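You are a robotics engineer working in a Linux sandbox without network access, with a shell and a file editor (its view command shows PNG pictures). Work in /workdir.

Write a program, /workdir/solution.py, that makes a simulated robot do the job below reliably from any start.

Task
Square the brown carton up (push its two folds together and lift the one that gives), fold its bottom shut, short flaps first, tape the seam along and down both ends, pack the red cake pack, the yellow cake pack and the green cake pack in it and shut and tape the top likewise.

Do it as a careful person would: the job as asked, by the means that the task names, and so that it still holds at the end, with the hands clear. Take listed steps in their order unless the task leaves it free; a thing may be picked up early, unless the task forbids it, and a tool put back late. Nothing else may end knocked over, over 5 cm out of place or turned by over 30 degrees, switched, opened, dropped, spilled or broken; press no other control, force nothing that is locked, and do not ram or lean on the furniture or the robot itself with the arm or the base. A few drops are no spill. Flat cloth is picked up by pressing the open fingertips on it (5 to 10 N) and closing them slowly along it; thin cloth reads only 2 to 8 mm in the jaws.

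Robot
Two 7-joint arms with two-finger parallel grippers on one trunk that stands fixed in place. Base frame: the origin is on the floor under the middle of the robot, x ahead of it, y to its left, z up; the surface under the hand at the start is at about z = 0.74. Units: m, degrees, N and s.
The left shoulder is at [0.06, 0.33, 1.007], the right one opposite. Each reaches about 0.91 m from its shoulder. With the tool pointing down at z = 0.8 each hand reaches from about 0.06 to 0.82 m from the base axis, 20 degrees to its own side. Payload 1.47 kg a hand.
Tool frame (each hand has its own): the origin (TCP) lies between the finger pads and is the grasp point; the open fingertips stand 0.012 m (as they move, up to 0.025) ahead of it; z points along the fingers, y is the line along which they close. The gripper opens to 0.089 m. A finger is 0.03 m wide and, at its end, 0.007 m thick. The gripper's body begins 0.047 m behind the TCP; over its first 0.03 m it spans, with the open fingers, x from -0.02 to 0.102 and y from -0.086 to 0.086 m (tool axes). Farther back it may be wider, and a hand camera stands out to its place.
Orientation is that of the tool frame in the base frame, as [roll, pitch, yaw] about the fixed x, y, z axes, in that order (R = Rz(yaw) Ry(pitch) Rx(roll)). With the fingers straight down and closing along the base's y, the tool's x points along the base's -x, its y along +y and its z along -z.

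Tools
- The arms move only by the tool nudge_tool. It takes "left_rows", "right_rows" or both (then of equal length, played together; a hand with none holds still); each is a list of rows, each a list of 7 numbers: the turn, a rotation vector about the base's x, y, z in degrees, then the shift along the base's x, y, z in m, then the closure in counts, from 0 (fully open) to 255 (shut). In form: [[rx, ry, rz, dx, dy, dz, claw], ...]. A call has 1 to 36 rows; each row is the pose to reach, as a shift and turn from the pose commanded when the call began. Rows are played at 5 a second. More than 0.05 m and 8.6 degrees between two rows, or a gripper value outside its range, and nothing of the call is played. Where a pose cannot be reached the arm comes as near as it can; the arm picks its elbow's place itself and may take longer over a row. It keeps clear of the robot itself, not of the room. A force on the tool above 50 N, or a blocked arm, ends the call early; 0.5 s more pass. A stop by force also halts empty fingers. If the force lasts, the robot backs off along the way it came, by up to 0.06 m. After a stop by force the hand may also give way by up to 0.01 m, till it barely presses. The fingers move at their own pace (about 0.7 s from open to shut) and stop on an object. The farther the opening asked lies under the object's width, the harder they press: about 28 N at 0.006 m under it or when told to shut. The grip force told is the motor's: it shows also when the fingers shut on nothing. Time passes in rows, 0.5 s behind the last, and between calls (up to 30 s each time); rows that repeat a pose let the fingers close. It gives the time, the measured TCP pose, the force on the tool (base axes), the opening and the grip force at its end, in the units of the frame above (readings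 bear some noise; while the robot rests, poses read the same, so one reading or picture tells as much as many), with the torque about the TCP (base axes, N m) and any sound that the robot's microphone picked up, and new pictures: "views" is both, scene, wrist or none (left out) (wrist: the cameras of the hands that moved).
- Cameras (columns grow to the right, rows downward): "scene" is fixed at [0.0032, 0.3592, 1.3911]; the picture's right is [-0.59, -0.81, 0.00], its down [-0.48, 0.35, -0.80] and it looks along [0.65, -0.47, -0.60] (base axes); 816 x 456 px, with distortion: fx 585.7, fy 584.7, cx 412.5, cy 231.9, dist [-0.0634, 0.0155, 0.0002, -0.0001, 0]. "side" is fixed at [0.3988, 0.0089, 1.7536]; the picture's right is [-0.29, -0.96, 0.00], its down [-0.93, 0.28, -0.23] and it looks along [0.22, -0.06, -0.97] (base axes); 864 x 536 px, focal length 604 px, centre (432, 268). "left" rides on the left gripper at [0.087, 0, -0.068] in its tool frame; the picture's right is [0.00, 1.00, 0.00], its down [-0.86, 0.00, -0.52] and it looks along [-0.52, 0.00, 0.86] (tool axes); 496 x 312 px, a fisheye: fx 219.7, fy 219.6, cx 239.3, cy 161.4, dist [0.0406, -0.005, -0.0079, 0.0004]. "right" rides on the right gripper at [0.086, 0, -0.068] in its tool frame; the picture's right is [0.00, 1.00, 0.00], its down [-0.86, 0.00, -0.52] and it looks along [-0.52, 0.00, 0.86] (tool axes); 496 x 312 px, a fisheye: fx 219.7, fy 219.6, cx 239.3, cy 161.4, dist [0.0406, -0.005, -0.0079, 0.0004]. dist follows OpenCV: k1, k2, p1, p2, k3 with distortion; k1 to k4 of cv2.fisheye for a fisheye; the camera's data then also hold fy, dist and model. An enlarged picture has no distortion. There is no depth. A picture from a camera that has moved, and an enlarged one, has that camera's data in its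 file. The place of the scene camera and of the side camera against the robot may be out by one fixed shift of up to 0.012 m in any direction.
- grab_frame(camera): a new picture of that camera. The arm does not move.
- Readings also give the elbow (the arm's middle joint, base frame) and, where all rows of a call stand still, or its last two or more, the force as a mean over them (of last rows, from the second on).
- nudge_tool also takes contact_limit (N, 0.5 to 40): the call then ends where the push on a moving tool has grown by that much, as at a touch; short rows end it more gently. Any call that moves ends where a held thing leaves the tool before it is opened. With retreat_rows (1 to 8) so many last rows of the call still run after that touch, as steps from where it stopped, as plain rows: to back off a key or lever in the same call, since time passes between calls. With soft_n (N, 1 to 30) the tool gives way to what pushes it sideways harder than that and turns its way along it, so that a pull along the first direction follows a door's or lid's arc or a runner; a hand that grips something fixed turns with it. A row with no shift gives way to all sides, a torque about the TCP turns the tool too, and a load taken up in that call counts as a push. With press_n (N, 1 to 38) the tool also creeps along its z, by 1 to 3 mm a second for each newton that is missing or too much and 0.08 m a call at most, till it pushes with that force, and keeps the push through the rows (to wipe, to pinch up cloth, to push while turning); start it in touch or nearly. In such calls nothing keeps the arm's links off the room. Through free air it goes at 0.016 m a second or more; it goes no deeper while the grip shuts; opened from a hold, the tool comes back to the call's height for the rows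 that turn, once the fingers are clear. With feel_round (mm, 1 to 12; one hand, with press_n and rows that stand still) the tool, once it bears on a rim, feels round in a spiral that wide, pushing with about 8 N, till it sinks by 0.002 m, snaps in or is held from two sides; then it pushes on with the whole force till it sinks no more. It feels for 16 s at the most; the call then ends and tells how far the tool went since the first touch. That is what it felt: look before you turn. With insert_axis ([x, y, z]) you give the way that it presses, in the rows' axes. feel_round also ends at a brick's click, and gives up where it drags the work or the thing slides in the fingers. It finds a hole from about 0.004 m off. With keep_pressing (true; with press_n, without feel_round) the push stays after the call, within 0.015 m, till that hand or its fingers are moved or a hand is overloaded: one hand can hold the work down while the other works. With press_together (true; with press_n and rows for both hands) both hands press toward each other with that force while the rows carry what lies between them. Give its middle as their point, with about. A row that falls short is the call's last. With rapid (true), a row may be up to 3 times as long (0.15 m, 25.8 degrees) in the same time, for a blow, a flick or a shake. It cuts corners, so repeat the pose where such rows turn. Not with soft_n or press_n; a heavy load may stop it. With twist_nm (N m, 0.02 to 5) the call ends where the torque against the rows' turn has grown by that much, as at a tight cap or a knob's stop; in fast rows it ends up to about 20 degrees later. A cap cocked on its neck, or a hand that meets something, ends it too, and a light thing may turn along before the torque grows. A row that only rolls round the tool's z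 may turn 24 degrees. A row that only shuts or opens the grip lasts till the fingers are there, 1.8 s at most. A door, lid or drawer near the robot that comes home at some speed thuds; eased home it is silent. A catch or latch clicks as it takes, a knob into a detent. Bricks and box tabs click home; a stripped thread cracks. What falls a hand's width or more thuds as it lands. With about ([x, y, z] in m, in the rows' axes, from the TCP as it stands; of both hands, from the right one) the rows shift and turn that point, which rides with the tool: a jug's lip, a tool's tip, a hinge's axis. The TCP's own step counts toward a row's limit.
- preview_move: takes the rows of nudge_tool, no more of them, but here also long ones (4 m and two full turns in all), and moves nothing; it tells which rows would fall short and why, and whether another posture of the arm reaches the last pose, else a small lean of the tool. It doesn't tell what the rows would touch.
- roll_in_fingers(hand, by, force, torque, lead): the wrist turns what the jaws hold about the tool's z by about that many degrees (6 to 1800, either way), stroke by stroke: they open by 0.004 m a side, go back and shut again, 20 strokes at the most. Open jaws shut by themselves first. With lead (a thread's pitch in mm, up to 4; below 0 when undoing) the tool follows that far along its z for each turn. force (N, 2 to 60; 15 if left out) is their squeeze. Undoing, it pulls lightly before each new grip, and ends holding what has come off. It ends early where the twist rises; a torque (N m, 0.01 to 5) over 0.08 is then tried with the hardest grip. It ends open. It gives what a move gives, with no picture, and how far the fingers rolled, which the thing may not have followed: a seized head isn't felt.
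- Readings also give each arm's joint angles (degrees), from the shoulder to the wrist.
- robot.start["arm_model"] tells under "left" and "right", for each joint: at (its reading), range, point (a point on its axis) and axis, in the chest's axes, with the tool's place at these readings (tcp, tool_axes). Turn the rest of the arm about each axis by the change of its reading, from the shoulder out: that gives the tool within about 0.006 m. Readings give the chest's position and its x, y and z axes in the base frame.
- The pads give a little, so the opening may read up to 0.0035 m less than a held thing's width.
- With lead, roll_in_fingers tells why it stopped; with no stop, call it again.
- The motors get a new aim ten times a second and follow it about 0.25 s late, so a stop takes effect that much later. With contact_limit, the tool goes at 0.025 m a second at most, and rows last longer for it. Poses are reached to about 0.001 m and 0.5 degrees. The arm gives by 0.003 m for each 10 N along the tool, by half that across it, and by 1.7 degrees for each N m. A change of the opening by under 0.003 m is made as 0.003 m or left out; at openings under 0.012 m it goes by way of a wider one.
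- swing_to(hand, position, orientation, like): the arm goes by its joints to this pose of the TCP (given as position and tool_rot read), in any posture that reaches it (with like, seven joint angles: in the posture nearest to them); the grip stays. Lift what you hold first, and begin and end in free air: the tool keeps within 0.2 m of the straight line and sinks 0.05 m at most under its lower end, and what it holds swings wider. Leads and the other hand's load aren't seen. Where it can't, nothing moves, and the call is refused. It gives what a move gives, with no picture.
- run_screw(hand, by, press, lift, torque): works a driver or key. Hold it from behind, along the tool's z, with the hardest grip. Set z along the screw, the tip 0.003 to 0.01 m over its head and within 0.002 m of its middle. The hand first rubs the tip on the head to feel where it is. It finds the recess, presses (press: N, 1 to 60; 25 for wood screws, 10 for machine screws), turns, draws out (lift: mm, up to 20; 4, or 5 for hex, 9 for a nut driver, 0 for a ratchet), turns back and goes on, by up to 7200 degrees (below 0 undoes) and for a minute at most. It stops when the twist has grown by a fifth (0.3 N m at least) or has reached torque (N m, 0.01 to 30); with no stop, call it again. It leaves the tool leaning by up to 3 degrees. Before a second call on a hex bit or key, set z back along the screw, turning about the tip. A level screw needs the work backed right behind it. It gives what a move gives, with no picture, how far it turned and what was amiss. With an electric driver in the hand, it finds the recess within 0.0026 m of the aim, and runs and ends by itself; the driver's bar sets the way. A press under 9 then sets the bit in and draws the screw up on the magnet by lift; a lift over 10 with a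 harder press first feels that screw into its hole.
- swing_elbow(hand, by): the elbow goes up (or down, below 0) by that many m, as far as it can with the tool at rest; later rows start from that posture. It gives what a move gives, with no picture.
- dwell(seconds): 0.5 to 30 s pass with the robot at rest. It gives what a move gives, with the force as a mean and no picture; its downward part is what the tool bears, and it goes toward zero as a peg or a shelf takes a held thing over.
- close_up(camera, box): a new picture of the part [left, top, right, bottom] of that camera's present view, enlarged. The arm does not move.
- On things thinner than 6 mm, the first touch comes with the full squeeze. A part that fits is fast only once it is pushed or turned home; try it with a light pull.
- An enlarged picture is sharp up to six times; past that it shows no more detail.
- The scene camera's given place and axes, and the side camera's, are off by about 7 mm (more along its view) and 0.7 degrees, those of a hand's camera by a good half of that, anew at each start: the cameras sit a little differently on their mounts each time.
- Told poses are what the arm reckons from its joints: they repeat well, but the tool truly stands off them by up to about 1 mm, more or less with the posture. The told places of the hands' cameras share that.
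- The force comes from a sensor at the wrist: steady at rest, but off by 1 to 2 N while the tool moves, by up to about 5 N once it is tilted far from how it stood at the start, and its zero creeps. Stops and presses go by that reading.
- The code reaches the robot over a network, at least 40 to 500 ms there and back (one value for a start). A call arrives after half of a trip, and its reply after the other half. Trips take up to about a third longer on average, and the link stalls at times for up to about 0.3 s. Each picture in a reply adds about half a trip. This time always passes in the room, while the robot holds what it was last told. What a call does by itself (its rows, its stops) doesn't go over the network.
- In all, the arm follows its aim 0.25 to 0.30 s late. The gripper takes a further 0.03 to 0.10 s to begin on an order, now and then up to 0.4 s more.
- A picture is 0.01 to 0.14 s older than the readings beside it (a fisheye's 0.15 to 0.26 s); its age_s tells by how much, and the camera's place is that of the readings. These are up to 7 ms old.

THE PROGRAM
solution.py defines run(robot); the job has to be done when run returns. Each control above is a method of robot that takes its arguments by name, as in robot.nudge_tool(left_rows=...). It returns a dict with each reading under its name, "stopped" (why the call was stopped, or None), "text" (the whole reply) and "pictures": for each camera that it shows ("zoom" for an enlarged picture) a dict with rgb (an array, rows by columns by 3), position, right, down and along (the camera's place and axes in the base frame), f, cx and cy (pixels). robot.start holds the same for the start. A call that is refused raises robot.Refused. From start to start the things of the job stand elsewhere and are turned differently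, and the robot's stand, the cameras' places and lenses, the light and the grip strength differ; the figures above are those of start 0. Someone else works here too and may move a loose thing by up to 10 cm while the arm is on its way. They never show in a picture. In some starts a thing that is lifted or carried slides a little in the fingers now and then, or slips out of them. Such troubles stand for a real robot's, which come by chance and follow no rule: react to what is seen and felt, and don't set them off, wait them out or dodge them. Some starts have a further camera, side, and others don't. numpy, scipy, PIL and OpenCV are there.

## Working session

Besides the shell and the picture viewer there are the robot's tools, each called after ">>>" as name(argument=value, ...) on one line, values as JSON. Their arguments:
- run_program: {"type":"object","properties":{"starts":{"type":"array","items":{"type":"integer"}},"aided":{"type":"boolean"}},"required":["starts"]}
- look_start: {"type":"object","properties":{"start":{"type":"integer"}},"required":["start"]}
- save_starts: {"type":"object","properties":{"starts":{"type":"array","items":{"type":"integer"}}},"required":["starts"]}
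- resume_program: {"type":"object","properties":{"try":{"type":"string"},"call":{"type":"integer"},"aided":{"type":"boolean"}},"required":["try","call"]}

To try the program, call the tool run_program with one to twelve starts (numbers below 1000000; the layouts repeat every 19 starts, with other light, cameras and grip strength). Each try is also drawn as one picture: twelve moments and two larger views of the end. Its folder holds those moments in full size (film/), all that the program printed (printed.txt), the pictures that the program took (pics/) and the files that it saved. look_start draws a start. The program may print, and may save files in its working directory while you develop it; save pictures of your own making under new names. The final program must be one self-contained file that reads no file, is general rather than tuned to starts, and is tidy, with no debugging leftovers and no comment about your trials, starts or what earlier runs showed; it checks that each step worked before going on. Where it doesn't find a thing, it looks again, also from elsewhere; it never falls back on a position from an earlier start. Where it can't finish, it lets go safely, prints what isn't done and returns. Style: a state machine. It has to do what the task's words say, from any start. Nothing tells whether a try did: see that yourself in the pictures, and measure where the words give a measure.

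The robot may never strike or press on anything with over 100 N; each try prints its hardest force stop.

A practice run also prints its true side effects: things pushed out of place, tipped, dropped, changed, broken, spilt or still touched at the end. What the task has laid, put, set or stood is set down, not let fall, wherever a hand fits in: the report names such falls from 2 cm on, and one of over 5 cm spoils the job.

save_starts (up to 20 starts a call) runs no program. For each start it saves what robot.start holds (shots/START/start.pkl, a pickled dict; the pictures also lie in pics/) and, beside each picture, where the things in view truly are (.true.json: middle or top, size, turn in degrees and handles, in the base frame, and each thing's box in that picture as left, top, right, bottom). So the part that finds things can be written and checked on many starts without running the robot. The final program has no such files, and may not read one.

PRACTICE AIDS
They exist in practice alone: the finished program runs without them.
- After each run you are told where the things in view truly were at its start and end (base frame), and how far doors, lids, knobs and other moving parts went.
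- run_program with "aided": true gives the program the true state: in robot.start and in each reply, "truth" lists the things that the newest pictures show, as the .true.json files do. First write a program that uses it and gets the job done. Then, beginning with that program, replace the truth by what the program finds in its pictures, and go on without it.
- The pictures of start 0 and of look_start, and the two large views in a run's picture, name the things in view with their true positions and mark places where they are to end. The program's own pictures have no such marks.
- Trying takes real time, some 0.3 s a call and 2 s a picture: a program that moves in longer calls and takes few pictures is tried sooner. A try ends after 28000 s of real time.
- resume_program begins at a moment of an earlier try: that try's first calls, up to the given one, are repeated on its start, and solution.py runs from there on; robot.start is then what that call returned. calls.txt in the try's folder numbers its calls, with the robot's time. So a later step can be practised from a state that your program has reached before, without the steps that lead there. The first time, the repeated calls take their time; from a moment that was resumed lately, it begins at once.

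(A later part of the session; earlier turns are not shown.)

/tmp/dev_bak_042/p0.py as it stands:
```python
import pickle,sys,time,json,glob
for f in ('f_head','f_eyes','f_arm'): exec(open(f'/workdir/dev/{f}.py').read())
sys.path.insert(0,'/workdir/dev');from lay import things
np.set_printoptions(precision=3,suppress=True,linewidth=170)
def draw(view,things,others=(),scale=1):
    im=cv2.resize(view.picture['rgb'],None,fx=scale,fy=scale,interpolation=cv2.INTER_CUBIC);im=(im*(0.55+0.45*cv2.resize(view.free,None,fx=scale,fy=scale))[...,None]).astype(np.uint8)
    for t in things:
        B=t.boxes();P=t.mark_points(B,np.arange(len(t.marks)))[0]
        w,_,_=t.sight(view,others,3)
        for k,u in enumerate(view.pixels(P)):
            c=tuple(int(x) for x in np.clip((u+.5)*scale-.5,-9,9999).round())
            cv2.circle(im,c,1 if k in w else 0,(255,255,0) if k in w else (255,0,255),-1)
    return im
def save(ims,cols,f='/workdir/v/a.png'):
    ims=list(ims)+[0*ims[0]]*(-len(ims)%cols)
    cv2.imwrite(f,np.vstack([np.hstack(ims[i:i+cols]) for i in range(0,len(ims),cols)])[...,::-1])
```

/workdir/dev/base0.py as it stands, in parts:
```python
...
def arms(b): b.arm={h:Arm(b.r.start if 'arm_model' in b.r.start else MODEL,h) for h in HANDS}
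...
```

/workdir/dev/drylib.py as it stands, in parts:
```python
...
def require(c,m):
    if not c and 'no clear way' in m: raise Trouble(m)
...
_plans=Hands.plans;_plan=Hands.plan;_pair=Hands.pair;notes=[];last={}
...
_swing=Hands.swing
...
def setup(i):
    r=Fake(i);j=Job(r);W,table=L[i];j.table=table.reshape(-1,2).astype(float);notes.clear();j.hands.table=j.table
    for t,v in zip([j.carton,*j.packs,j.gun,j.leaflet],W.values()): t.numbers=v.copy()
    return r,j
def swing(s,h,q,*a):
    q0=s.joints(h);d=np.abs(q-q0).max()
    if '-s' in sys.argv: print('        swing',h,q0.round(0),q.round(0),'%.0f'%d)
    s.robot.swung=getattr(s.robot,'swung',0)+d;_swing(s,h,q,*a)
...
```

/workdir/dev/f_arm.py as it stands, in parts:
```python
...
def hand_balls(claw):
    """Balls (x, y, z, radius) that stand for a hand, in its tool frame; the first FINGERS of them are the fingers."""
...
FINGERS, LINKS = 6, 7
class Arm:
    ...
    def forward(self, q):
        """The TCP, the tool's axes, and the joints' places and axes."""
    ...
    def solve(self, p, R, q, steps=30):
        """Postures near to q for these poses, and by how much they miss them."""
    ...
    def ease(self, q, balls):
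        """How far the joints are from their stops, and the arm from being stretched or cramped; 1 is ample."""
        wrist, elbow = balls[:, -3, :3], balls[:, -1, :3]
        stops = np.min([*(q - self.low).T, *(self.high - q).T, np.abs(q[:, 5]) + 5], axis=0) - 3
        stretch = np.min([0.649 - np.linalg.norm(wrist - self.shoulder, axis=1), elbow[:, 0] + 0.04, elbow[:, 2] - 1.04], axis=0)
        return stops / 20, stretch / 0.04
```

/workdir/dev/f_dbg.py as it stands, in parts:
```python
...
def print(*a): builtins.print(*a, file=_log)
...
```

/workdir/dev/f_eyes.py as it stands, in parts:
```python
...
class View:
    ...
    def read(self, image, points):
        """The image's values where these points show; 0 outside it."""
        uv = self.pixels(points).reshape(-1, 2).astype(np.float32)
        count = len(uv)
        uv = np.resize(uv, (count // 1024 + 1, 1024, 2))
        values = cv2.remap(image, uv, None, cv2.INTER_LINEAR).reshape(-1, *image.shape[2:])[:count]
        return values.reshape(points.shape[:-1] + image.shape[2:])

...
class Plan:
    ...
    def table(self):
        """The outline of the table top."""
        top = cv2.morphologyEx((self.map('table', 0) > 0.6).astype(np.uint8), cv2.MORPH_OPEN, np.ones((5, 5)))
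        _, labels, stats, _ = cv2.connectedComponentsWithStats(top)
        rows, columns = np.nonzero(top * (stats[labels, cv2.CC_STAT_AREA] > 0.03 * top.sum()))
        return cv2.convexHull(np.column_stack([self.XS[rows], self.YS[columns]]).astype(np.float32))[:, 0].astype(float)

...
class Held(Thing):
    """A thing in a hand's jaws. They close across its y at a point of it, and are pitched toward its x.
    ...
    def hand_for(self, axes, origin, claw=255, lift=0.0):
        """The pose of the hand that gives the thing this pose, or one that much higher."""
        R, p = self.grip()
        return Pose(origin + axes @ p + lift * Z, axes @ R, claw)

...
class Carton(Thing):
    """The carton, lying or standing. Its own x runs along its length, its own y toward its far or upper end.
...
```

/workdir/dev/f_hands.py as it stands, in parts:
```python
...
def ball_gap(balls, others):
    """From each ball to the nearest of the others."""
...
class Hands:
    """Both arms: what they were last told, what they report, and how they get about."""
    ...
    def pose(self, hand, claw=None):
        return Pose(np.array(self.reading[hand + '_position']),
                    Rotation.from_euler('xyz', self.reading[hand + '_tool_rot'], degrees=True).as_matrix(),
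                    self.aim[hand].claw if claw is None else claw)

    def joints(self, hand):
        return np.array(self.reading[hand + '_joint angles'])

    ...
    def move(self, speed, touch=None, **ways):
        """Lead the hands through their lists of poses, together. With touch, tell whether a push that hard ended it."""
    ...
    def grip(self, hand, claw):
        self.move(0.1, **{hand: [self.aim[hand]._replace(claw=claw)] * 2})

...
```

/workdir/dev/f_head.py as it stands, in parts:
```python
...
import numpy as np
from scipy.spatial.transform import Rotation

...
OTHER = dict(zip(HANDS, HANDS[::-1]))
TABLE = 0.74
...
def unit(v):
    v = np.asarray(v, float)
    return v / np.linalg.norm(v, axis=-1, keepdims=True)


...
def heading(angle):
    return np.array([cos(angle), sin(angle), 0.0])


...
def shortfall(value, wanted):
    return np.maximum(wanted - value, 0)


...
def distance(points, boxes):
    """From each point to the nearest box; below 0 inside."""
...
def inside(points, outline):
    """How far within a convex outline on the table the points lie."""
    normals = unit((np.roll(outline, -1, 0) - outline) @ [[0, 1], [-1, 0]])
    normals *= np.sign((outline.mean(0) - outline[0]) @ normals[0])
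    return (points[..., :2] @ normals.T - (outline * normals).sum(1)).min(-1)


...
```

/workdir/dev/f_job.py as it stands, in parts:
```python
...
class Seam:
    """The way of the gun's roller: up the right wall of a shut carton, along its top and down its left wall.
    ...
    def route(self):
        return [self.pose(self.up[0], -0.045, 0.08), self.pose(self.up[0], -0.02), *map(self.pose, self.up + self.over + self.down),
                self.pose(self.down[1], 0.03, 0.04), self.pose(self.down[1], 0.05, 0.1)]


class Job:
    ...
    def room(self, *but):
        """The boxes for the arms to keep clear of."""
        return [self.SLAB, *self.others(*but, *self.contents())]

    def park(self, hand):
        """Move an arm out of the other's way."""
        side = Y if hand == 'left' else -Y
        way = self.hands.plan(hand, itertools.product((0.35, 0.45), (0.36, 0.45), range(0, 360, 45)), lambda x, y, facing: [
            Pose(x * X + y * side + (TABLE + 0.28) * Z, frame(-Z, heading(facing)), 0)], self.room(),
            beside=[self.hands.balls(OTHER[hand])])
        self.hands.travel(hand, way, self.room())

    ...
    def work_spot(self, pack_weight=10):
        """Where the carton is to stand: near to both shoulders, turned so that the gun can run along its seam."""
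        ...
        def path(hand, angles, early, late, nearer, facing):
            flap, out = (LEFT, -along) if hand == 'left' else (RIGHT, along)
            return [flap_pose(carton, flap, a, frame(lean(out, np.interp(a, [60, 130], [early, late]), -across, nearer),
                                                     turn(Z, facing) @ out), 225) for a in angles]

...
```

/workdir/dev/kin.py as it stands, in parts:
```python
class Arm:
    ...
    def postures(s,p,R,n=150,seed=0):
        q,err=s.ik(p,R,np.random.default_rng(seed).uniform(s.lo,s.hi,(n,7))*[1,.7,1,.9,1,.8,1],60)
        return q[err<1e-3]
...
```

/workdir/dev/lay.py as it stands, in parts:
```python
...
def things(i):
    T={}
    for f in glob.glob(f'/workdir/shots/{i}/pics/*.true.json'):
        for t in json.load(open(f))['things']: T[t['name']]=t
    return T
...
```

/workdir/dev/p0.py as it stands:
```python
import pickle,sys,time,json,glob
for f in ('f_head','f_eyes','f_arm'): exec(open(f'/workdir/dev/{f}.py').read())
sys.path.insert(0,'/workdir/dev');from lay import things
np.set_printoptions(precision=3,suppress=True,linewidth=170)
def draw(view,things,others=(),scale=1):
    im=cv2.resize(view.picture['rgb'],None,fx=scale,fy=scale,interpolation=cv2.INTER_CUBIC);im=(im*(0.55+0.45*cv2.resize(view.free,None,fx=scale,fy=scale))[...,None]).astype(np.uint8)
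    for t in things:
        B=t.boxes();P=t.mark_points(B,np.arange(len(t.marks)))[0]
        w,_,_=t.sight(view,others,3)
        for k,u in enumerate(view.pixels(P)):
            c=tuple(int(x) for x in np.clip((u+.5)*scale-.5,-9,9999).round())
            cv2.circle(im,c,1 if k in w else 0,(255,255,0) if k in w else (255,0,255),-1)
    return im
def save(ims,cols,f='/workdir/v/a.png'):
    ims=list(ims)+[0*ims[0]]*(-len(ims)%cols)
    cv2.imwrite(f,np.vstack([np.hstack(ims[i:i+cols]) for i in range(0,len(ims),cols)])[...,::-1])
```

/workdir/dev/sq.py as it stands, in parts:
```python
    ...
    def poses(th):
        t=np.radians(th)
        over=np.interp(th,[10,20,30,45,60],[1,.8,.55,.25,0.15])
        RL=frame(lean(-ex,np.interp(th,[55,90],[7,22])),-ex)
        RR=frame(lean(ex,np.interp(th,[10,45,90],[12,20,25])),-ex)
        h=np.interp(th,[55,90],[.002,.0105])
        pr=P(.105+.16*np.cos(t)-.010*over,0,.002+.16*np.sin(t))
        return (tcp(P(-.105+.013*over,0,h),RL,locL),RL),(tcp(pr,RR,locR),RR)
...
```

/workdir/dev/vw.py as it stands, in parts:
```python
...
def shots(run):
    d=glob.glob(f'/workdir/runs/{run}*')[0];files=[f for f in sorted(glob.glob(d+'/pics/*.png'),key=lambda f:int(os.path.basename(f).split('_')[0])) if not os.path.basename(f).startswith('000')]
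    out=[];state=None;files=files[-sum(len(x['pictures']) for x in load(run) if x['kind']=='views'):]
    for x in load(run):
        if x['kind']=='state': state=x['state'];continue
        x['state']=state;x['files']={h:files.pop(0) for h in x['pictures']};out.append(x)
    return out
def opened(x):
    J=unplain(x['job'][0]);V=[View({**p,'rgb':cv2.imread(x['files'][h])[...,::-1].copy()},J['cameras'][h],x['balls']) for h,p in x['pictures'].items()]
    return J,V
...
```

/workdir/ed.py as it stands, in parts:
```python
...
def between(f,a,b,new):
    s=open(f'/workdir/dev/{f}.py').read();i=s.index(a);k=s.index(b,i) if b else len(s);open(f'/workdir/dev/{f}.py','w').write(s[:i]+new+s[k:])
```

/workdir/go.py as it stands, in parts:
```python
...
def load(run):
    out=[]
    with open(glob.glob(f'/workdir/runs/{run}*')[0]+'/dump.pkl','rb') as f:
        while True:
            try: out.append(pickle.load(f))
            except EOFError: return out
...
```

View /workdir/v/a.png

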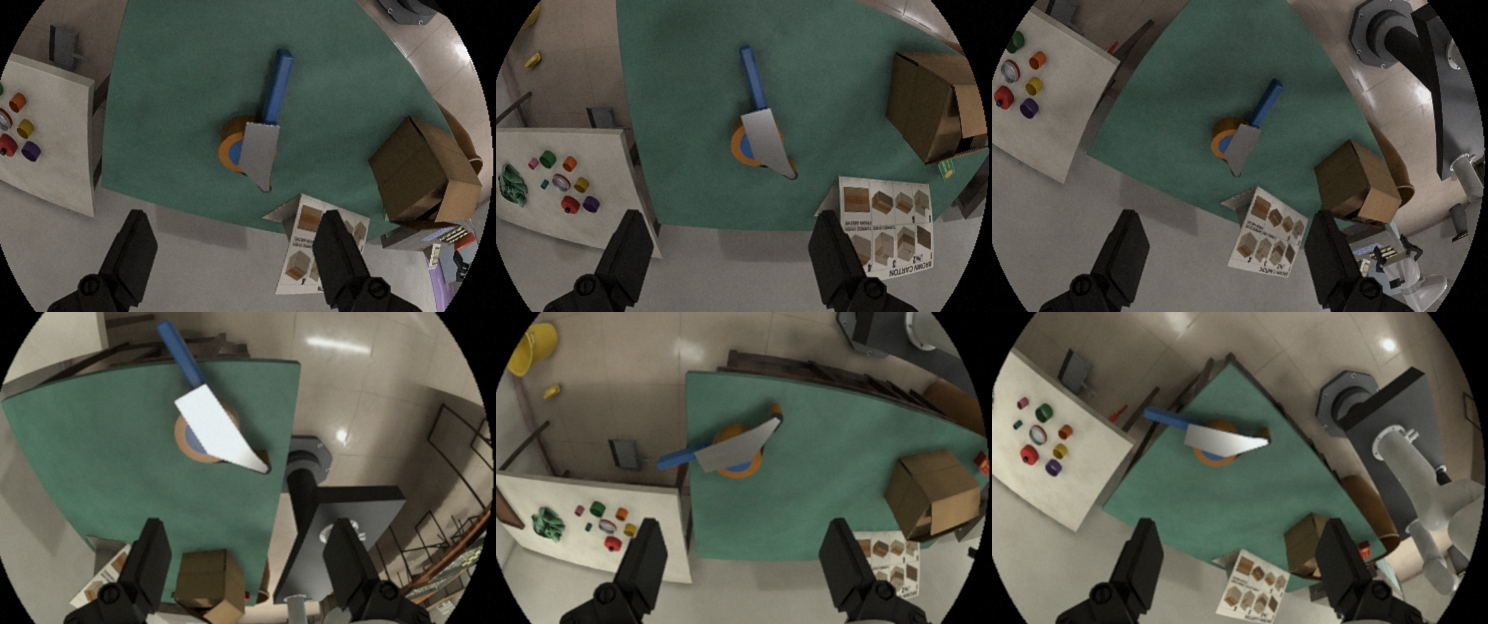

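```bash
cd /workdir && time python3 dev/g1.py 2>&1 | cut -c1-200
```

```text
0 [ 0.69 -0.5  -0.07] [  6.  34. -47. 124. -67. -46.  54.] 1.0 | n2 len 213 h 0.20/0.26 in 0.08 gap 0.042 | n1 len 105 h 0.28/0.33 in 0.04 gap 0.055
1 [ 0.64 -0.57 20.45] [ -35.   45.  -22.   91. -101.  -60.   58.] 1.0 | n2 len 220 h 0.26/0.37 in 0.17 gap 0.048 | n2 len 124 h 0.33/0.42 in 0.04 gap 0.030
2 [  0.6   -0.46 -18.46] [101. -36. -99. 153.  49. -51. -54.] 1.0 | n3 len 144 h 0.33/0.45 in 0.20 gap 0.030 | n1 len 139 h 0.30/0.37 in 0.07 gap 0.027
3 [ 0.65 -0.58 -0.49] [-17.  34. -35. 116. -78. -48.  53.] 1.0 | n2 len 235 h 0.33/0.43 in 0.20 gap 0.048 | n2 len 129 h 0.30/0.36 in 0.07 gap 0.041
4 [ 0.76 -0.5  20.54] [ -33.   31.   12.  104.   72.   28. -107.] 1.0 | n2 len 143 h 0.24/0.28 in 0.09 gap 0.048 | n1 len 100 h 0.36/0.45 in 0.04 gap 0.066
5 [ 0.47 -0.51 14.02] [  -2.  -13.  -43.  154.   76.   33. -127.] 1.0 | n2 len 151 h 0.21/0.25 in 0.08 gap 0.048 | n3 len 213 h 0.22/0.34 in 0.11 gap 0.034
6 [  0.61  -0.46 -23.14] [-123.  -12.  111.  134. -172.    5. -172.] 0.0 | n1 len 115 h 0.25/0.29 in 0.18 gap 0.048 | n2 len 142 h 0.35/0.47 in 0.05 gap 0.036
7 [  0.61  -0.49 -16.16] [ 94. -41. -97. 150.  47. -47. -64.] 1.0 | n3 len 142 h 0.29/0.38 in 0.17 gap 0.029 | n1 len 128 h 0.31/0.39 in 0.04 gap 0.066
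8 [  0.63  -0.62 -26.44] [ 17.  33. -62. 135. -50. -39.  57.] 1.0 | n3 len 230 h 0.24/0.31 in 0.09 gap 0.048 | n1 len 225 h 0.31/0.36 in 0.07 gap 0.025
9 [  0.69  -0.51 -16.97] [  86.  -54. -102.  128. -124.   35.   82.] 1.0 | n2 len 233 h 0.18/0.25 in 0.18 gap 0.028 | n2 len 135 h 0.32/0.39 in 0.01 gap 0.056
10 [ 0.59 -0.49  9.44] [-16.  23. -34. 135. -79. -50.  38.] 1.0 | n3 len 205 h 0.30/0.45 in 0.11 gap 0.048 | n2 len 206 h 0.28/0.33 in 0.07 gap 0.060
11 [ 0.63 -0.6  18.39] [ 103.  -27. -139.  117.   57.   29. -110.] 1.0 | n3 len 143 h 0.32/0.46 in 0.23 gap 0.029 | n2 len 120 h 0.29/0.36 in 0.10 gap 0.049
12 [ 0.53 -0.59 -0.13] [  -2.    1.  -39.  143.   96.   30. -127.] 1.0 | n2 len 166 h 0.24/0.32 in 0.22 gap 0.048 | n3 len 254 h 0.26/0.34 in 0.10 gap 0.056
13 [ 0.68 -0.57  0.92] [-38.  31.  -8. 113. -85. -35.  53.] 1.0 | n3 len 228 h 0.26/0.32 in 0.17 gap 0.048 | n1 len 104 h 0.27/0.33 in 0.05 gap 0.028
14 [ 0.67 -0.46 21.12] [ -44.   17.   22.  124.   82.   26. -119.] 1.0 | n2 len 155 h 0.30/0.44 in 0.18 gap 0.048 | n2 len 232 h 0.20/0.33 in 0.05 gap 0.023
15 [ 0.66 -0.56 -1.4 ] [-15.  32. -33. 119. -75. -44.  52.] 1.0 | n3 len 227 h 0.25/0.31 in 0.20 gap 0.048 | n2 len 112 h 0.31/0.39 in 0.07 gap 0.028
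16 [  0.58  -0.48 -14.1 ] [ 86. -42. -92. 155.  46. -46. -66.] 1.0 | n3 len 147 h 0.28/0.34 in 0.15 gap 0.045 | n2 len 139 h 0.32/0.39 in 0.05 gap 0.056
17 [ 0.52 -0.44 18.9 ] [  67.  -35. -114.  136. -133.  -19.   62.] 0.3 | n2 len 214 h 0.20/0.28 in 0.25 gap 0.034 | n2 len 198 h 0.24/0.33 in 0.12 gap 0.030
18 [ 0.68 -0.54  0.85] [-13.  34. -34. 116. -76. -45.  54.] 1.0 | n2 len 221 h 0.25/0.29 in 0.17 gap 0.048 | n2 len 197 h 0.31/0.43 in 0.05 gap 0.061
real	0m16.928s
user	0m16.711s
sys	0m0.368s
```

```bash
cd /workdir && cat > dev/g2.py <<'E'
exec(open('/workdir/dev/vw.py').read())
ims=[]
for run in ('048_start4','048_start5'):
    S=[x for x in shots(run) if x['state']=='recover'][:3]
    for x in S:
        T=[t for n,t in x['truth'].items() if 'gun' in n];print(run,x['n'],T[0] if x is S[0] else '')
        J,V=opened(x);t=T[0];c=np.array(t['centre']);a=t['yaw']
        u,v=np.meshgrid(np.arange(-.2,.2,.001),np.arange(.1,-.1,-.001))
        P=c*[1,1,0]+u[...,None]*heading(a)+v[...,None]*heading(a+90)+Z*(TABLE+.057)
        im=np.clip(V[0].read(V[0].rgb,P)*1.4,0,255).astype(np.uint8)
        for k in range(0,400,50): im[::4,k]=255
        for k in range(0,200,50): im[k,::4]=255
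        ims.append(im)
save(ims,3)
E
python3 dev/g2.py
```

```text
Traceback (most recent call last):
  File "/workdir/dev/g2.py", line 6, in <module>
    T=[t for n,t in x['truth'].items() if 'gun' in n];print(run,x['n'],T[0] if x is S[0] else '')
                                                                       ~^^^
IndexError: list index out of range
```

View /workdir/v/a.png

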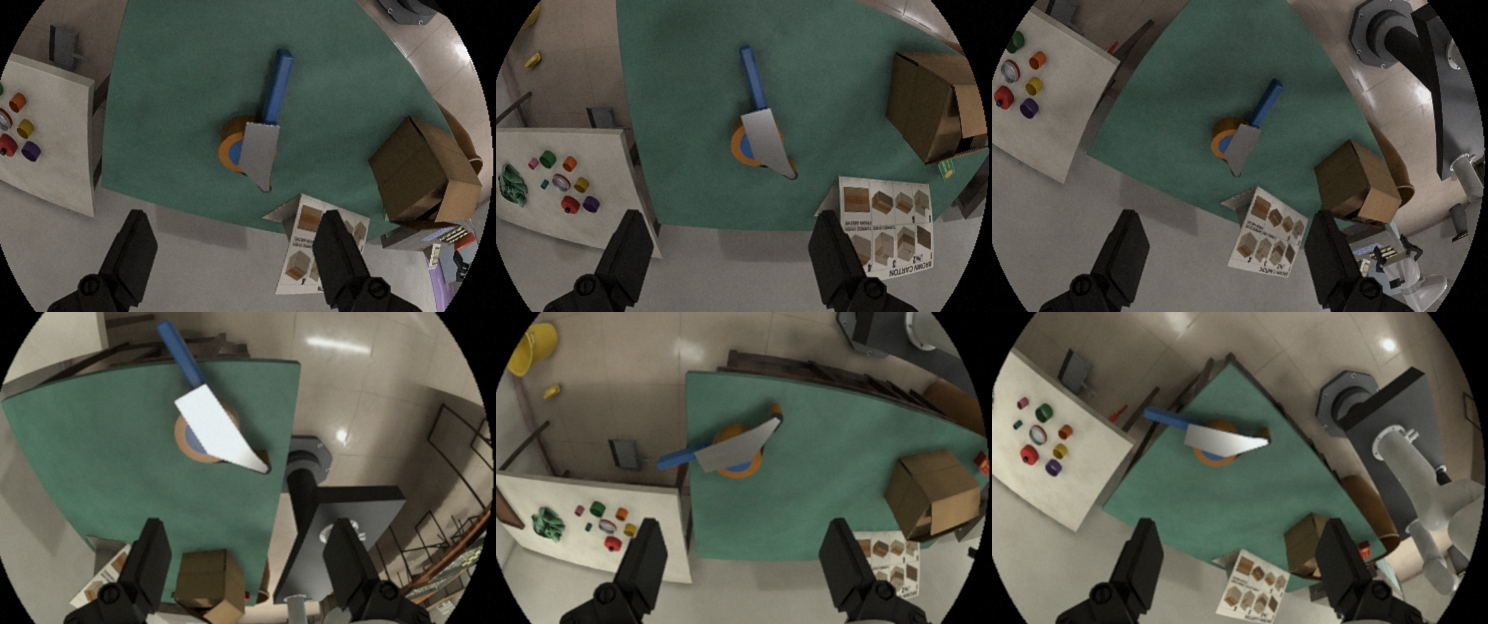

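```bash
cd /workdir && sed -i "s/if 'gun' in n\]/if 'blue' in n]/" dev/g2.py && python3 dev/g2.py; grep -o "'pack' in n or[^)]*" dev/f_dbg.py; python3 -c "
import sys;sys.path.insert(0,'.');from go import load
for x in load('048_start4')[::-1]:
    if x['kind']=='views': print(list(x['truth']));break"
```

```text
'pack' in n or 'gun' in n
['brown carton', 'red cake pack', 'brown carton inside', 'yellow cake pack', 'green cake pack', 'brown carton left bottom flap', 'brown carton front bottom flap', 'brown carton back bottom flap', 'brown carton left wall', 'brown carton right bottom flap', 'brown carton back wall', 'brown carton left top flap', 'brown carton right wall', 'brown carton front top flap', 'brown carton back top flap', 'brown carton right top flap']Traceback (most recent call last):
  File "/workdir/dev/g2.py", line 6, in <module>
    T=[t for n,t in x['truth'].items() if 'blue' in n];print(run,x['n'],T[0] if x is S[0] else '')
                                                                        ~^^^
IndexError: list index out of range
```

```bash
cd /workdir && python3 -c "
import sys;sys.path.insert(0,'.');from go import load
for r in ('048_start4','048_start5'):
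  for x in load(r)[-22:]:
    if x['kind']=='views': print(x['n'],[t for n,t in x['truth'].items() if 'carton' not in n and 'pack' not in n])" | cut -c1-330
```

```text
{'left': 194, 'right': 195} []
{'right': 199} [{'name': 'blue tape gun', 'centre': [0.753, -0.495, 0.769], 'size': [0.307, 0.125, 0.058], 'yaw': 19.0, 'tilt': 0, 'foot_top_z': [0.74, 0.798], 'handles': [[0.67, -0.543, 0.769]]}]
{'right': 208} [{'name': 'blue tape gun', 'centre': [0.753, -0.495, 0.769], 'size': [0.307, 0.125, 0.058], 'yaw': 19.0, 'tilt': 0, 'foot_top_z': [0.74, 0.798], 'handles': [[0.67, -0.543, 0.769]]}]
{'right': 214} [{'name': 'blue tape gun', 'centre': [0.753, -0.496, 0.866], 'size': [0.307, 0.125, 0.058], 'yaw': 19.0, 'tilt': 2, 'foot_top_z': [0.832, 0.9], 'handles': [[0.671, -0.542, 0.869]]}]
{'right': 228} []
{'right': 231} []
{'right': 235} []
{'right': 238} []
{'right': 241} []
{'right': 245} []
{'right': 248} []
{'right': 251} []
{'right': 255} []
{'right': 258} []
{'right': 261} []
{'right': 265} []
{'left': 172, 'right': 173} [{'name': 'blue tape gun', 'centre': [0.468, -0.512, 0.769], 'size': [0.307, 0.125, 0.058], 'yaw': 17.0, 'tilt': 0, 'foot_top_z': [0.74, 0.798], 'handles': [[0.383, -0.556, 0.769]]}]
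{'right': 176} [{'name': 'blue tape gun', 'centre': [0.468, -0.512, 0.769], 'size': [0.307, 0.125, 0.058], 'yaw': 17.0, 'tilt': 0, 'foot_top_z': [0.74, 0.798], 'handles': [[0.383, -0.556, 0.769]]}]
{'right': 185} [{'name': 'blue tape gun', 'centre': [0.468, -0.512, 0.769], 'size': [0.307, 0.125, 0.058], 'yaw': 17.0, 'tilt': 0, 'foot_top_z': [0.74, 0.798], 'handles': [[0.383, -0.556, 0.769]]}]
{'right': 191} [{'name': 'blue tape gun', 'centre': [0.468, -0.513, 0.868], 'size': [0.307, 0.125, 0.058], 'yaw': 17.0, 'tilt': 0, 'foot_top_z': [0.839, 0.897], 'handles': [[0.384, -0.557, 0.868]]}]
{'right': 202} [{'name': 'blue tape gun', 'centre': [0.433, -0.725, 0.767], 'size': [0.307, 0.125, 0.058], 'yaw': 117.0, 'tilt': 174, 'foot_top_z': [0.721, 0.812], 'handles': [[0.459, -0.816, 0.758]]}]
{'right': 206} []
{'right': 210} []
{'right': 213} []
{'right': 217} []
{'right': 221} []
{'right': 224} []
{'right': 228} []
{'right': 232} []
{'right': 235} []
{'right': 239} []
{'right': 243} []
```

```bash
cd /workdir && cat > dev/g2.py <<'E'
exec(open('/workdir/dev/vw.py').read())
ims=[]
for run,c,a in (('048_start5',[.433,-.725,0],117),):
    S=[x for x in shots(run) if x['state']=='recover'][:6]
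    for x in S:
        J,V=opened(x);c=np.array(c)
        u,v=np.meshgrid(np.arange(-.2,.2,.0008),np.arange(.1,-.1,-.0008))
        P=c*[1,1,0]+u[...,None]*heading(a)+v[...,None]*heading(a+90)+Z*(TABLE+.057+u[...,None]*.1)
        im=np.clip(V[0].read(V[0].rgb,P)*1.2,0,255).astype(np.uint8)
        for k in range(0,8): im[::4,int(k*62.5)]=(255,0,0)
        for k in range(0,4): im[int(k*62.5),::4]=(255,0,0)
        ims.append(im)
save(ims,3)
E
python3 dev/g2.py
```

```text
(no output)
```

View /workdir/v/a.png

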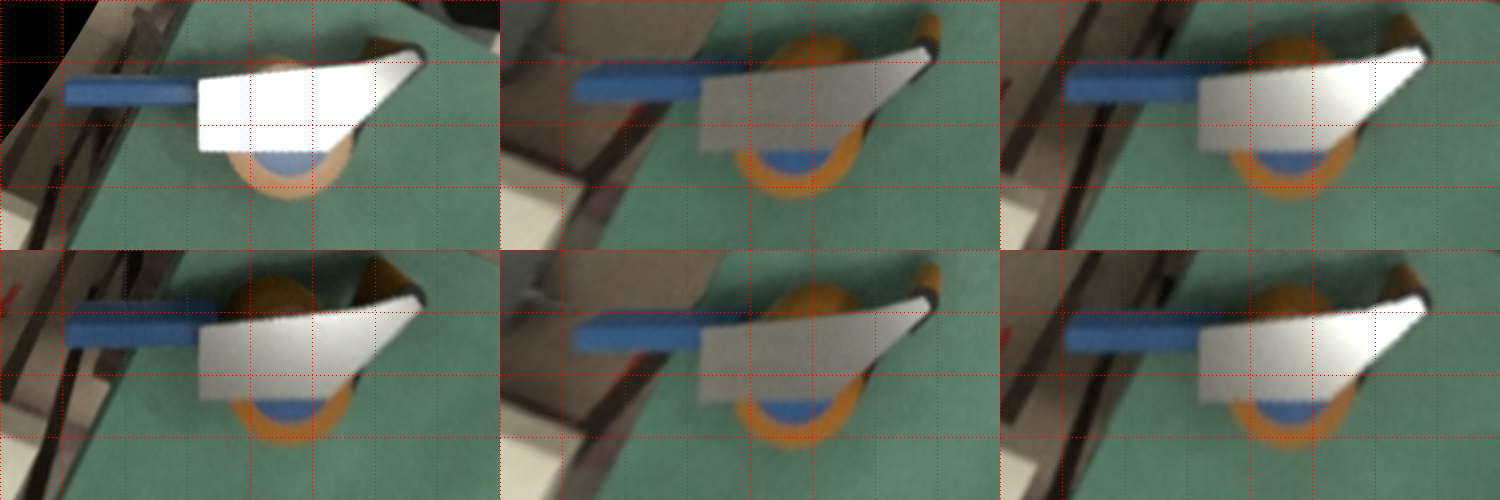

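```bash
cd /workdir && cat ed.py && python3 - <<'E'
from ed import *
between('f_hands','    def toll(self','    def handiest','''    def gaps(self, hand, balls, avoid):
        """For each set of an arm's balls, how far it is from the boxes, from the other arm and from the robot's trunk."""
        gap = np.minimum(distance(balls[..., :3], avoid) - balls[..., 3], ball_gap(balls, self.balls(OTHER[hand])))
        return np.minimum(gap, np.minimum(balls[..., 0] + 0.02, 1.6 - balls[..., 2])).min(1)

    def risk(self, hand, balls):
        """A load is to be kept low, and well over the table."""
        centre = balls[:, -LINKS - len(self.load[hand]):-LINKS, :3].mean(1)
        return 40 * (centre[:, 2] - TABLE) ** 2 + 30 * shortfall(inside(centre, self.table), 0.16)

    def toll(self, hand, a, b, avoid, claw=0, steps=16):
        """For each pair of postures: the length of the swing between them, and a heavy charge for coming near to things."""
        arm, load = self.arms[hand], self.load[hand]
        a, b = np.broadcast_arrays(a, b)
        q, length = np.linspace(a, b, steps).reshape(-1, 7), np.abs(a - b).max(-1).ravel()
        balls = arm.balls(q, min(claw, self.aim[hand].claw), load)
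        gap = self.gaps(hand, balls, avoid).reshape(steps, -1)
        wanted = np.minimum(np.linspace(gap[0], gap[-1], steps) - 0.005, 0.03 if len(load) else 0.05)
        charge = 100 * shortfall(gap, wanted).max(0) + 1000 * shortfall(gap, np.minimum(wanted, 0.005)).max(0)
        charge += 0.3 * shortfall(gap[[0, -1]], 0.05).sum(0) * shortfall(30, length) * (not len(load))
        if len(load):
            risk = self.risk(hand, balls) + 10 * shortfall(-arm.forward(q)[1][:, 2, 2], 0.4)
            charge += risk.reshape(steps, -1).mean(0) * (length + 10) / 150
        return (charge + length / 300 + 0.15 * (length > 0.5)).reshape(a.shape[:-1])

    def low_route(self, hand, route, avoid, count=900):
        """A route for a loaded arm that keeps lower than this one: the cheapest through a web of trial postures."""
        arm, load, chance = self.arms[hand], self.load[hand], self.chance
        p, R, _, _ = arm.forward(np.array([route[0], route[-1]]))
        centre, share = load[:, :3].mean(0), chance.uniform(0, 1, (count, 1))
        spin = Rotation.from_matrix(R[1] @ R[0].T).as_rotvec()
        spins = np.array([spin, spin - 2 * np.pi * unit(spin + 1e-9) * (spin @ spin > 5)])[np.arange(count) % 2]
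        turned = np.clip(chance.normal(share, 0.2), 0, 1) * spins + chance.normal(0, 0.12, (count, 3))
        axes, (begin, end) = Rotation.from_rotvec(turned).as_matrix() @ R[0], p + R @ centre
        places = chance.normal(begin + share * (end - begin), 0.06) - axes @ centre
        own = np.vstack([hand_balls(255), load])
        places[:, 2] = TABLE + 0.04 - (axes[:, 2] @ own[:, :3].T - own[:, 3]).min(1)
        for _ in range(12):
            gap = (distance(places[:, None] + own[:, :3] @ axes.transpose(0, 2, 1), avoid) - own[:, 3]).min(1)
            places[:, 2] += 0.02 * (gap < 0.036)
        q, error = arm.solve(places, axes, chance.normal(route[0] + share * (route[-1] - route[0]), 25), 20)
        balls = arm.balls(q, 255, load)
        good = (error < 0.01) & (np.minimum(*arm.ease(q, balls)) > 0.1) & (self.gaps(hand, balls, avoid) > 0.033)
        strides = [np.linspace(a, b, 4)[:3] for a, b in zip(route, route[1:])]
        nodes = np.vstack([*strides, q[good][:350], route[-1]])
        for neighbours, steps in ((8, 6), (20, 16)):
            apart = np.abs(nodes[:, None] - nodes).max(-1)
            linked = apart <= np.sort(apart, axis=1)[:, min(neighbours, len(nodes) - 1), None]
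            linked[[0, -1]] |= apart[[0, -1]] < 70
            linked[range(3 * len(strides) - 1), range(1, 3 * len(strides))] = linked[3 * len(strides) - 1, -1] = True
            i, j = np.nonzero(np.triu(linked | linked.T, 1))
            tolls = np.zeros(apart.shape)
            tolls[i, j] = self.toll(hand, nodes[i], nodes[j], avoid, 255, steps) + 1e-6
            before, chain = dijkstra(tolls, False, len(nodes) - 1, True)[1], [0]
            while chain[-1] != len(nodes) - 1:
                chain.append(before[chain[-1]])
            nodes, strides = nodes[chain], [0]
        return nodes

''')
E
sed -i 's/^from scipy.spatial.transform import Rotation/from scipy.sparse.csgraph import dijkstra\nfrom scipy.spatial.transform import Rotation/' dev/f_head.py; sed -n '/def travel/,$p' dev/f_hands.py | tail -12
```

```text
def sub(f,old,new,n=1):
    s=open(f'/workdir/dev/{f}.py').read();assert old in s,(f,old);open(f'/workdir/dev/{f}.py','w').write(s.replace(old,new,n))
def between(f,a,b,new):
    s=open(f'/workdir/dev/{f}.py').read();i=s.index(a);k=s.index(b,i) if b else len(s);open(f'/workdir/dev/{f}.py','w').write(s[:i]+new+s[k:])
                    middles = np.clip(self.chance.normal((first + last) / 2, spread, (80, 7)), arm.low + 5, arm.high - 5)
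                    middles = middles[np.argsort(-np.minimum(*arm.ease(middles, arm.balls(middles, claw))))[:40]]
                    ahead, behind = leave + cost(outs, middles[:, None]), arrive + cost(ins, middles[:, None])
                    k = (ahead.min(1) + behind.min(1)).argmin()
                    if ahead[k].min() + behind[k].min() < total:
                        total, route = ahead[k].min() + behind[k].min(), [outs[ahead[k].argmin()], middles[k], ins[behind[k].argmin()]]
            require(total < 10, f'the {hand} arm has no clear way to the next place')
            for begin, goal in zip([first, *route], [*route, last]):
                if np.abs(goal - begin).max() > 0.5:
                    self.swing(hand, goal)
        if claw != self.aim[hand].claw or np.linalg.norm(way.poses[0].p - self.aim[hand].p) > 0.001:
            self.move(0.1, **{hand: way.poses[:1] * 2})
```

```bash
cd /workdir && python3 - <<'E'
from ed import *
between('f_hands','    def gaps(self',None,'''    def gaps(self, hand, balls, avoid):
        """For each set of an arm's balls, how far it is from the boxes, from the other arm and from the robot's trunk."""
        gap = np.minimum(distance(balls[..., :3], avoid) - balls[..., 3], ball_gap(balls, self.balls(OTHER[hand])))
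        return np.minimum(gap, np.minimum(balls[..., 0] + 0.02, 1.6 - balls[..., 2])).min(1)

    def toll(self, hand, a, b, avoid, claw, steps=16, wary=False):
        """For each pair of postures: the length of the swing between them, and a heavy charge for coming near to things.

        If wary, also a charge for having the load high up or near to the table's edge."""
        arm, load = self.arms[hand], self.load[hand]
        a, b = np.broadcast_arrays(a, b)
        q, length = np.linspace(a, b, steps).reshape(-1, 7), np.abs(a - b).max(-1).ravel()
        balls = arm.balls(q, min(claw, self.aim[hand].claw), load)
        gap = self.gaps(hand, balls, avoid).reshape(steps, -1)
        wanted = np.minimum(np.linspace(gap[0], gap[-1], steps) - 0.005, 0.03 if len(load) else 0.05)
        charge = 100 * shortfall(gap, wanted).max(0) + 1000 * shortfall(gap, np.minimum(wanted, 0.005)).max(0)
        charge += 0.3 * shortfall(gap[[0, -1]], 0.03 if len(load) else 0.05).sum(0) * shortfall(30, length)
        if len(load):
            charge += 2 * shortfall(0.5, arm.forward(q)[1][:, 2, 2]).reshape(steps, -1).max(0)
        if wary:
            centre = balls[:, -LINKS - len(load):-LINKS, :3].mean(1)
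            risk = 30 * (centre[:, 2] - TABLE) ** 2 + 20 * shortfall(inside(centre, self.table), 0.16)
            charge += risk.reshape(steps, -1).mean(0) * (length + 10) / 150
        return (charge + length / 300 + 0.15 * (length > 0.5)).reshape(a.shape[:-1])

    def handiest(self, hand, ways, posture, avoid):
        """Of these ways, the one that is good in itself and begins a short swing from that posture."""
        require(ways, f'the {hand} arm has no clear way for the next move')
        tolls = self.toll(hand, posture, np.array([way.postures[0] for way in ways]), avoid, 255)
        return ways[np.argmax([way.score for way in ways] - np.minimum(tolls, 3 + tolls / 20))]

    def route(self, hand, first, last, avoid, claw):
        """Postures that lead through free air: straight by the joints, or lifted, or by a posture between."""
        arm = self.arms[hand]
        inward = unit([-0.3, 0.5 * np.sign(arm.shoulder[1]), 0])
        lifts = np.array([0 * Z, 0.06 * Z, 0.13 * Z, 0.06 * (Z + inward), 0.13 * (Z + inward), 0.22 * (Z + inward)])

        def lifted(q):
            p, R, _, _ = arm.forward(q)
            found, error = arm.solve(p + lifts, R, np.tile(q, (len(lifts), 1)))
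            return found[error < 0.001]

        def cost(a, b):
            return self.toll(hand, a, b, avoid, claw)

        outs, ins = lifted(first), lifted(last)
        leave, arrive = cost(first, outs), cost(last, ins)
        totals = leave[:, None] + cost(outs[:, None], ins) + arrive
        i, j = np.unravel_index(totals.argmin(), totals.shape)
        total, vias = totals.min(), [outs[i], ins[j]]
        for spread, good in ((25, 0.9), (40, 2), (60, 4)):
            if total > np.abs(first - last).max() / 300 + good:
                middles = np.clip(self.chance.normal((first + last) / 2, spread, (80, 7)), arm.low + 5, arm.high - 5)
                middles = middles[np.argsort(-np.minimum(*arm.ease(middles, arm.balls(middles, claw))))[:40]]
                ahead, behind = leave + cost(outs, middles[:, None]), arrive + cost(ins, middles[:, None])
                k = (ahead.min(1) + behind.min(1)).argmin()
                if ahead[k].min() + behind[k].min() < total:
                    total, vias = ahead[k].min() + behind[k].min(), [outs[ahead[k].argmin()], middles[k], ins[behind[k].argmin()]]
        return np.array([first, *vias, last])

    def low_postures(self, hand, first, last, avoid, count=900):
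        """Postures about the way between two others that have the load just clear of what is under it."""
        arm, load, chance = self.arms[hand], self.load[hand], self.chance
        p, R, _, _ = arm.forward(np.array([first, last]))
        own, centre, share = np.vstack([hand_balls(255), load]), load[:, :3].mean(0), chance.uniform(0, 1, (count, 1))
        spin = Rotation.from_matrix(R[1] @ R[0].T).as_rotvec()
        spins = np.array([spin, spin - 2 * np.pi * unit(spin + 1e-9) * (spin @ spin > 5)])[np.arange(count) % 2]
        turns = np.clip(chance.normal(share, 0.2), 0, 1) * spins + chance.normal(0, 0.12, (count, 3))
        axes, (begin, end) = Rotation.from_rotvec(turns).as_matrix() @ R[0], p + R @ centre
        places = chance.normal(begin + share * (end - begin), 0.06) - axes @ centre
        places[:, 2] = TABLE + 0.04 - (axes[:, 2] @ own[:, :3].T - own[:, 3]).min(1)
        for _ in range(12):
            gap = distance(places[:, None] + own[:, :3] @ axes.transpose(0, 2, 1), avoid) - own[:, 3]
            places[:, 2] += 0.02 * (gap.min(1) < 0.036)
        q, error = arm.solve(places, axes, chance.normal(first + share * (last - first), 25), 20)
        balls = arm.balls(q, 255, load)
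        return q[(error < 0.01) & (np.minimum(*arm.ease(q, balls)) > 0.1) & (self.gaps(hand, balls, avoid) > 0.033)][:300]

    def lowered(self, hand, route, avoid):
        """The wariest route for a loaded arm through a web of low postures and those of this route."""
        route = np.vstack([*(np.linspace(a, b, 4)[:3] for a, b in zip(route, route[1:])), route[-1]])
        nodes = np.vstack([route, self.low_postures(hand, route[0], route[-1], avoid)])
        for neighbours, steps in ((10, 6), (30, 16)):
            apart, end = np.abs(nodes[:, None] - nodes).max(-1), len(route) - 1
            linked = apart.argsort().argsort() <= neighbours
            linked[[0, end]] |= apart[[0, end]] < 70
            linked[range(end), range(1, end + 1)] = True
            i, j = np.nonzero(np.triu(linked | linked.T, 1))
            tolls = np.zeros(apart.shape)
            tolls[i, j] = self.toll(hand, nodes[i], nodes[j], avoid, 255, steps, True) + 1e-6
            onward, chain = dijkstra(tolls, False, end, True)[1], [0]
            while chain[-1] != end:
                chain.append(onward[chain[-1]])
            route = nodes = nodes[chain]
        return route

    def travel(self, hand, way, avoid):
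        """Go through free air to the beginning of a way."""
        first, last, claw = self.joints(hand), way.postures[0], way.poses[0].claw
        if np.abs(first - last).max() > 1:
            route = self.route(hand, first, last, avoid, claw)
            if len(self.load[hand]):
                route = self.lowered(hand, route, avoid)
            require(self.toll(hand, route[:-1], route[1:], avoid, claw).sum() < 10,
                    f'the {hand} arm has no clear way to the next place')
            for begin, goal in zip(route, route[1:]):
                if np.abs(goal - begin).max() > 0.5:
                    self.swing(hand, goal)
        if claw != self.aim[hand].claw or np.linalg.norm(way.poses[0].p - self.aim[hand].p) > 0.001:
            self.move(0.1, **{hand: way.poses[:1] * 2})
''')
E
cat > dev/g1.py <<'E'
exec(open('/workdir/dev/drylib.py').read())
def stats(H,Q,room):
    A=H.arms['right'];q=np.vstack([np.linspace(a,b,int(np.abs(a-b).max()/3)+2) for a,b in zip(Q,Q[1:])]);B=A.balls(q,255,H.load['right']);c=B[:,-7-len(H.load['right']):-7,:3].mean(1)
    up=(A.forward(q)[1]@j.held.grip()[0].T)[:,2,2]
    return 'n%d len %3.0f h %.2f/%.2f in %.2f/%.2f gap %.3f up %.1f/%.1f'%(len(Q)-1,np.abs(np.diff(Q,axis=0)).max(1).sum(),c[:,2].mean()-TABLE,c[:,2].max()-TABLE,inside(c,H.table).mean(),inside(c,H.table).min(),(distance(B[...,:3],room)-B[...,3]).min(),up.mean(),up.min())
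def rec(s,h,q,*a): Q.append(q);_swing(s,h,q,*a)
Hands.swing=rec
for i in range(19):
  r,j=setup(i);H=j.hands;A=H.arms['right'];Q=[];j.park('left')
  for up in (False,):
    j.carton=Carton(True,up,*j.work_spot(),90,(87,87,50,50));held=Held(j.gun,'right',[-0.075,-0.0175,0.03],48);H.load['right']=()
    w=_plans(H,'right',[(100,)],lambda rake:[Seam(j.carton,held,rake).pose(Seam(j.carton,held,rake).up[0],-.05,.0),*Seam(j.carton,held,rake).route()[1:]],j.room(j.carton),seeds=80)[0]
    P=_plans(H,'right',[()],lambda:[held.hand_for(*j.gun.pose(),60,z) for z in (.045,0.1,0)],j.room(j.gun),like=w.postures[0],seeds=80)
    j.held=held;H.load['right']=held.balls()
    p=H.handiest('right',P,w.postures[0],j.room())
    _swing(H,'right',p.postures[0]);Q=[p.postures[0]];t=time.process_time();H.travel('right',w,j.room());t=time.process_time()-t;s1=stats(H,Q,j.room())
    _swing(H,'right',w.postures[-1]);j.carton.numbers[4:]=90
    P=_plans(H,'right',[()],lambda:[held.hand_for(*j.gun.pose(),255,z) for z in (.045,.04)],j.room(),seeds=80)
    b=H.handiest('right',P,H.joints('right'),j.room());Q=[H.joints('right')];H.travel('right',b,j.room())
    print(i,'%.1fs'%t,p.margins.min().round(1),'|',s1,'|',stats(H,Q,j.room()))
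    j.held=None
E
python3 dev/g1.py
```

```text
0 0.8s 0.2 | n2 len 276 h 0.11/0.22 in 0.29/0.19 gap 0.035 up 0.5/-0.0 | n5 len 333 h 0.20/0.33 in 0.27/0.04 gap 0.033 up 0.3/-0.1
1 0.7s 1.0 | n4 len 277 h 0.13/0.22 in 0.24/0.18 gap 0.033 up 0.8/0.0 | n1 len 109 h 0.30/0.35 in 0.22/0.04 gap 0.032 up 0.4/-0.0
2 0.8s 1.0 | n3 len 279 h 0.12/0.22 in 0.31/0.21 gap 0.039 up 0.5/-0.1 | n4 len 269 h 0.25/0.37 in 0.26/0.07 gap 0.022 up 0.1/-0.6
3 1.0s 1.0 | n3 len 182 h 0.14/0.22 in 0.26/0.21 gap 0.030 up 0.7/-0.0 | n2 len 149 h 0.22/0.35 in 0.29/0.07 gap 0.028 up 0.3/-0.3
4 0.8s 1.0 | n1 len 141 h 0.28/0.37 in 0.24/0.16 gap 0.043 up 0.4/-0.0 | n3 len 146 h 0.21/0.34 in 0.24/0.04 gap 0.030 up 0.6/-0.0
5 0.8s 0.4 | n4 len 210 h 0.12/0.22 in 0.26/0.19 gap 0.036 up 0.6/0.0 | n2 len 182 h 0.18/0.35 in 0.27/0.11 gap 0.040 up 0.5/-0.2
6 0.7s 0.0 | n1 len 114 h 0.27/0.35 in 0.24/0.19 gap 0.043 up 0.4/-0.1 | n1 len 132 h 0.30/0.38 in 0.20/0.05 gap 0.043 up 0.4/-0.1
7 0.8s 0.8 | n1 len 281 h 0.13/0.22 in 0.23/0.18 gap 0.029 up 0.5/0.0 | n1 len 127 h 0.26/0.33 in 0.21/0.04 gap 0.043 up 0.4/-0.1
8 1.0s 1.0 | n4 len 251 h 0.14/0.22 in 0.23/0.17 gap 0.028 up 0.6/-0.1 | n2 len 233 h 0.28/0.38 in 0.24/0.06 gap 0.042 up 0.0/-0.6
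9 0.8s 1.0 | n2 len 252 h 0.13/0.22 in 0.27/0.19 gap 0.031 up 0.5/0.0 | n3 len 244 h 0.26/0.37 in 0.17/0.03 gap 0.035 up 0.7/-0.0
10 0.7s 0.2 | n3 len 229 h 0.11/0.22 in 0.29/0.21 gap 0.035 up 0.8/0.0 | n2 len 223 h 0.19/0.34 in 0.28/0.07 gap 0.035 up 0.4/-0.4
11 0.8s 0.5 | n2 len 139 h 0.12/0.22 in 0.32/0.24 gap 0.029 up 0.4/-0.1 | n5 len 251 h 0.16/0.36 in 0.27/0.10 gap 0.030 up 0.7/-0.1
12 0.9s 1.0 | n2 len 186 h 0.18/0.22 in 0.25/0.22 gap 0.040 up 0.5/0.0 | n2 len 130 h 0.23/0.33 in 0.29/0.10 gap 0.027 up 0.3/-0.2
13 0.8s 0.6 | n2 len  92 h 0.14/0.22 in 0.25/0.18 gap 0.038 up 0.6/0.0 | n1 len 177 h 0.25/0.33 in 0.16/0.03 gap 0.027 up 0.6/-0.0
14 1.0s 1.0 | n3 len 179 h 0.22/0.35 in 0.19/0.15 gap 0.040 up 0.5/0.0 | n3 len 239 h 0.25/0.34 in 0.21/0.05 gap 0.029 up 0.6/-0.0
15 0.8s 0.0 | n2 len 172 h 0.11/0.22 in 0.23/0.20 gap 0.033 up 0.6/0.0 | n2 len 154 h 0.25/0.48 in 0.21/0.07 gap 0.040 up 0.4/-0.3
16 0.8s 0.7 | n1 len 271 h 0.14/0.22 in 0.25/0.19 gap 0.034 up 0.5/-0.0 | n1 len 135 h 0.24/0.33 in 0.23/0.05 gap 0.036 up 0.4/-0.1
17 0.7s 0.4 | n2 len 224 h 0.12/0.22 in 0.32/0.26 gap 0.035 up 0.6/0.0 | n2 len 173 h 0.19/0.35 in 0.31/0.12 gap 0.041 up 0.5/-0.2
18 0.8s 1.0 | n4 len 217 h 0.14/0.22 in 0.19/0.05 gap 0.031 up 0.6/-0.0 | n2 len 108 h 0.26/0.33 in 0.22/0.05 gap 0.040 up 0.4/-0.1
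```

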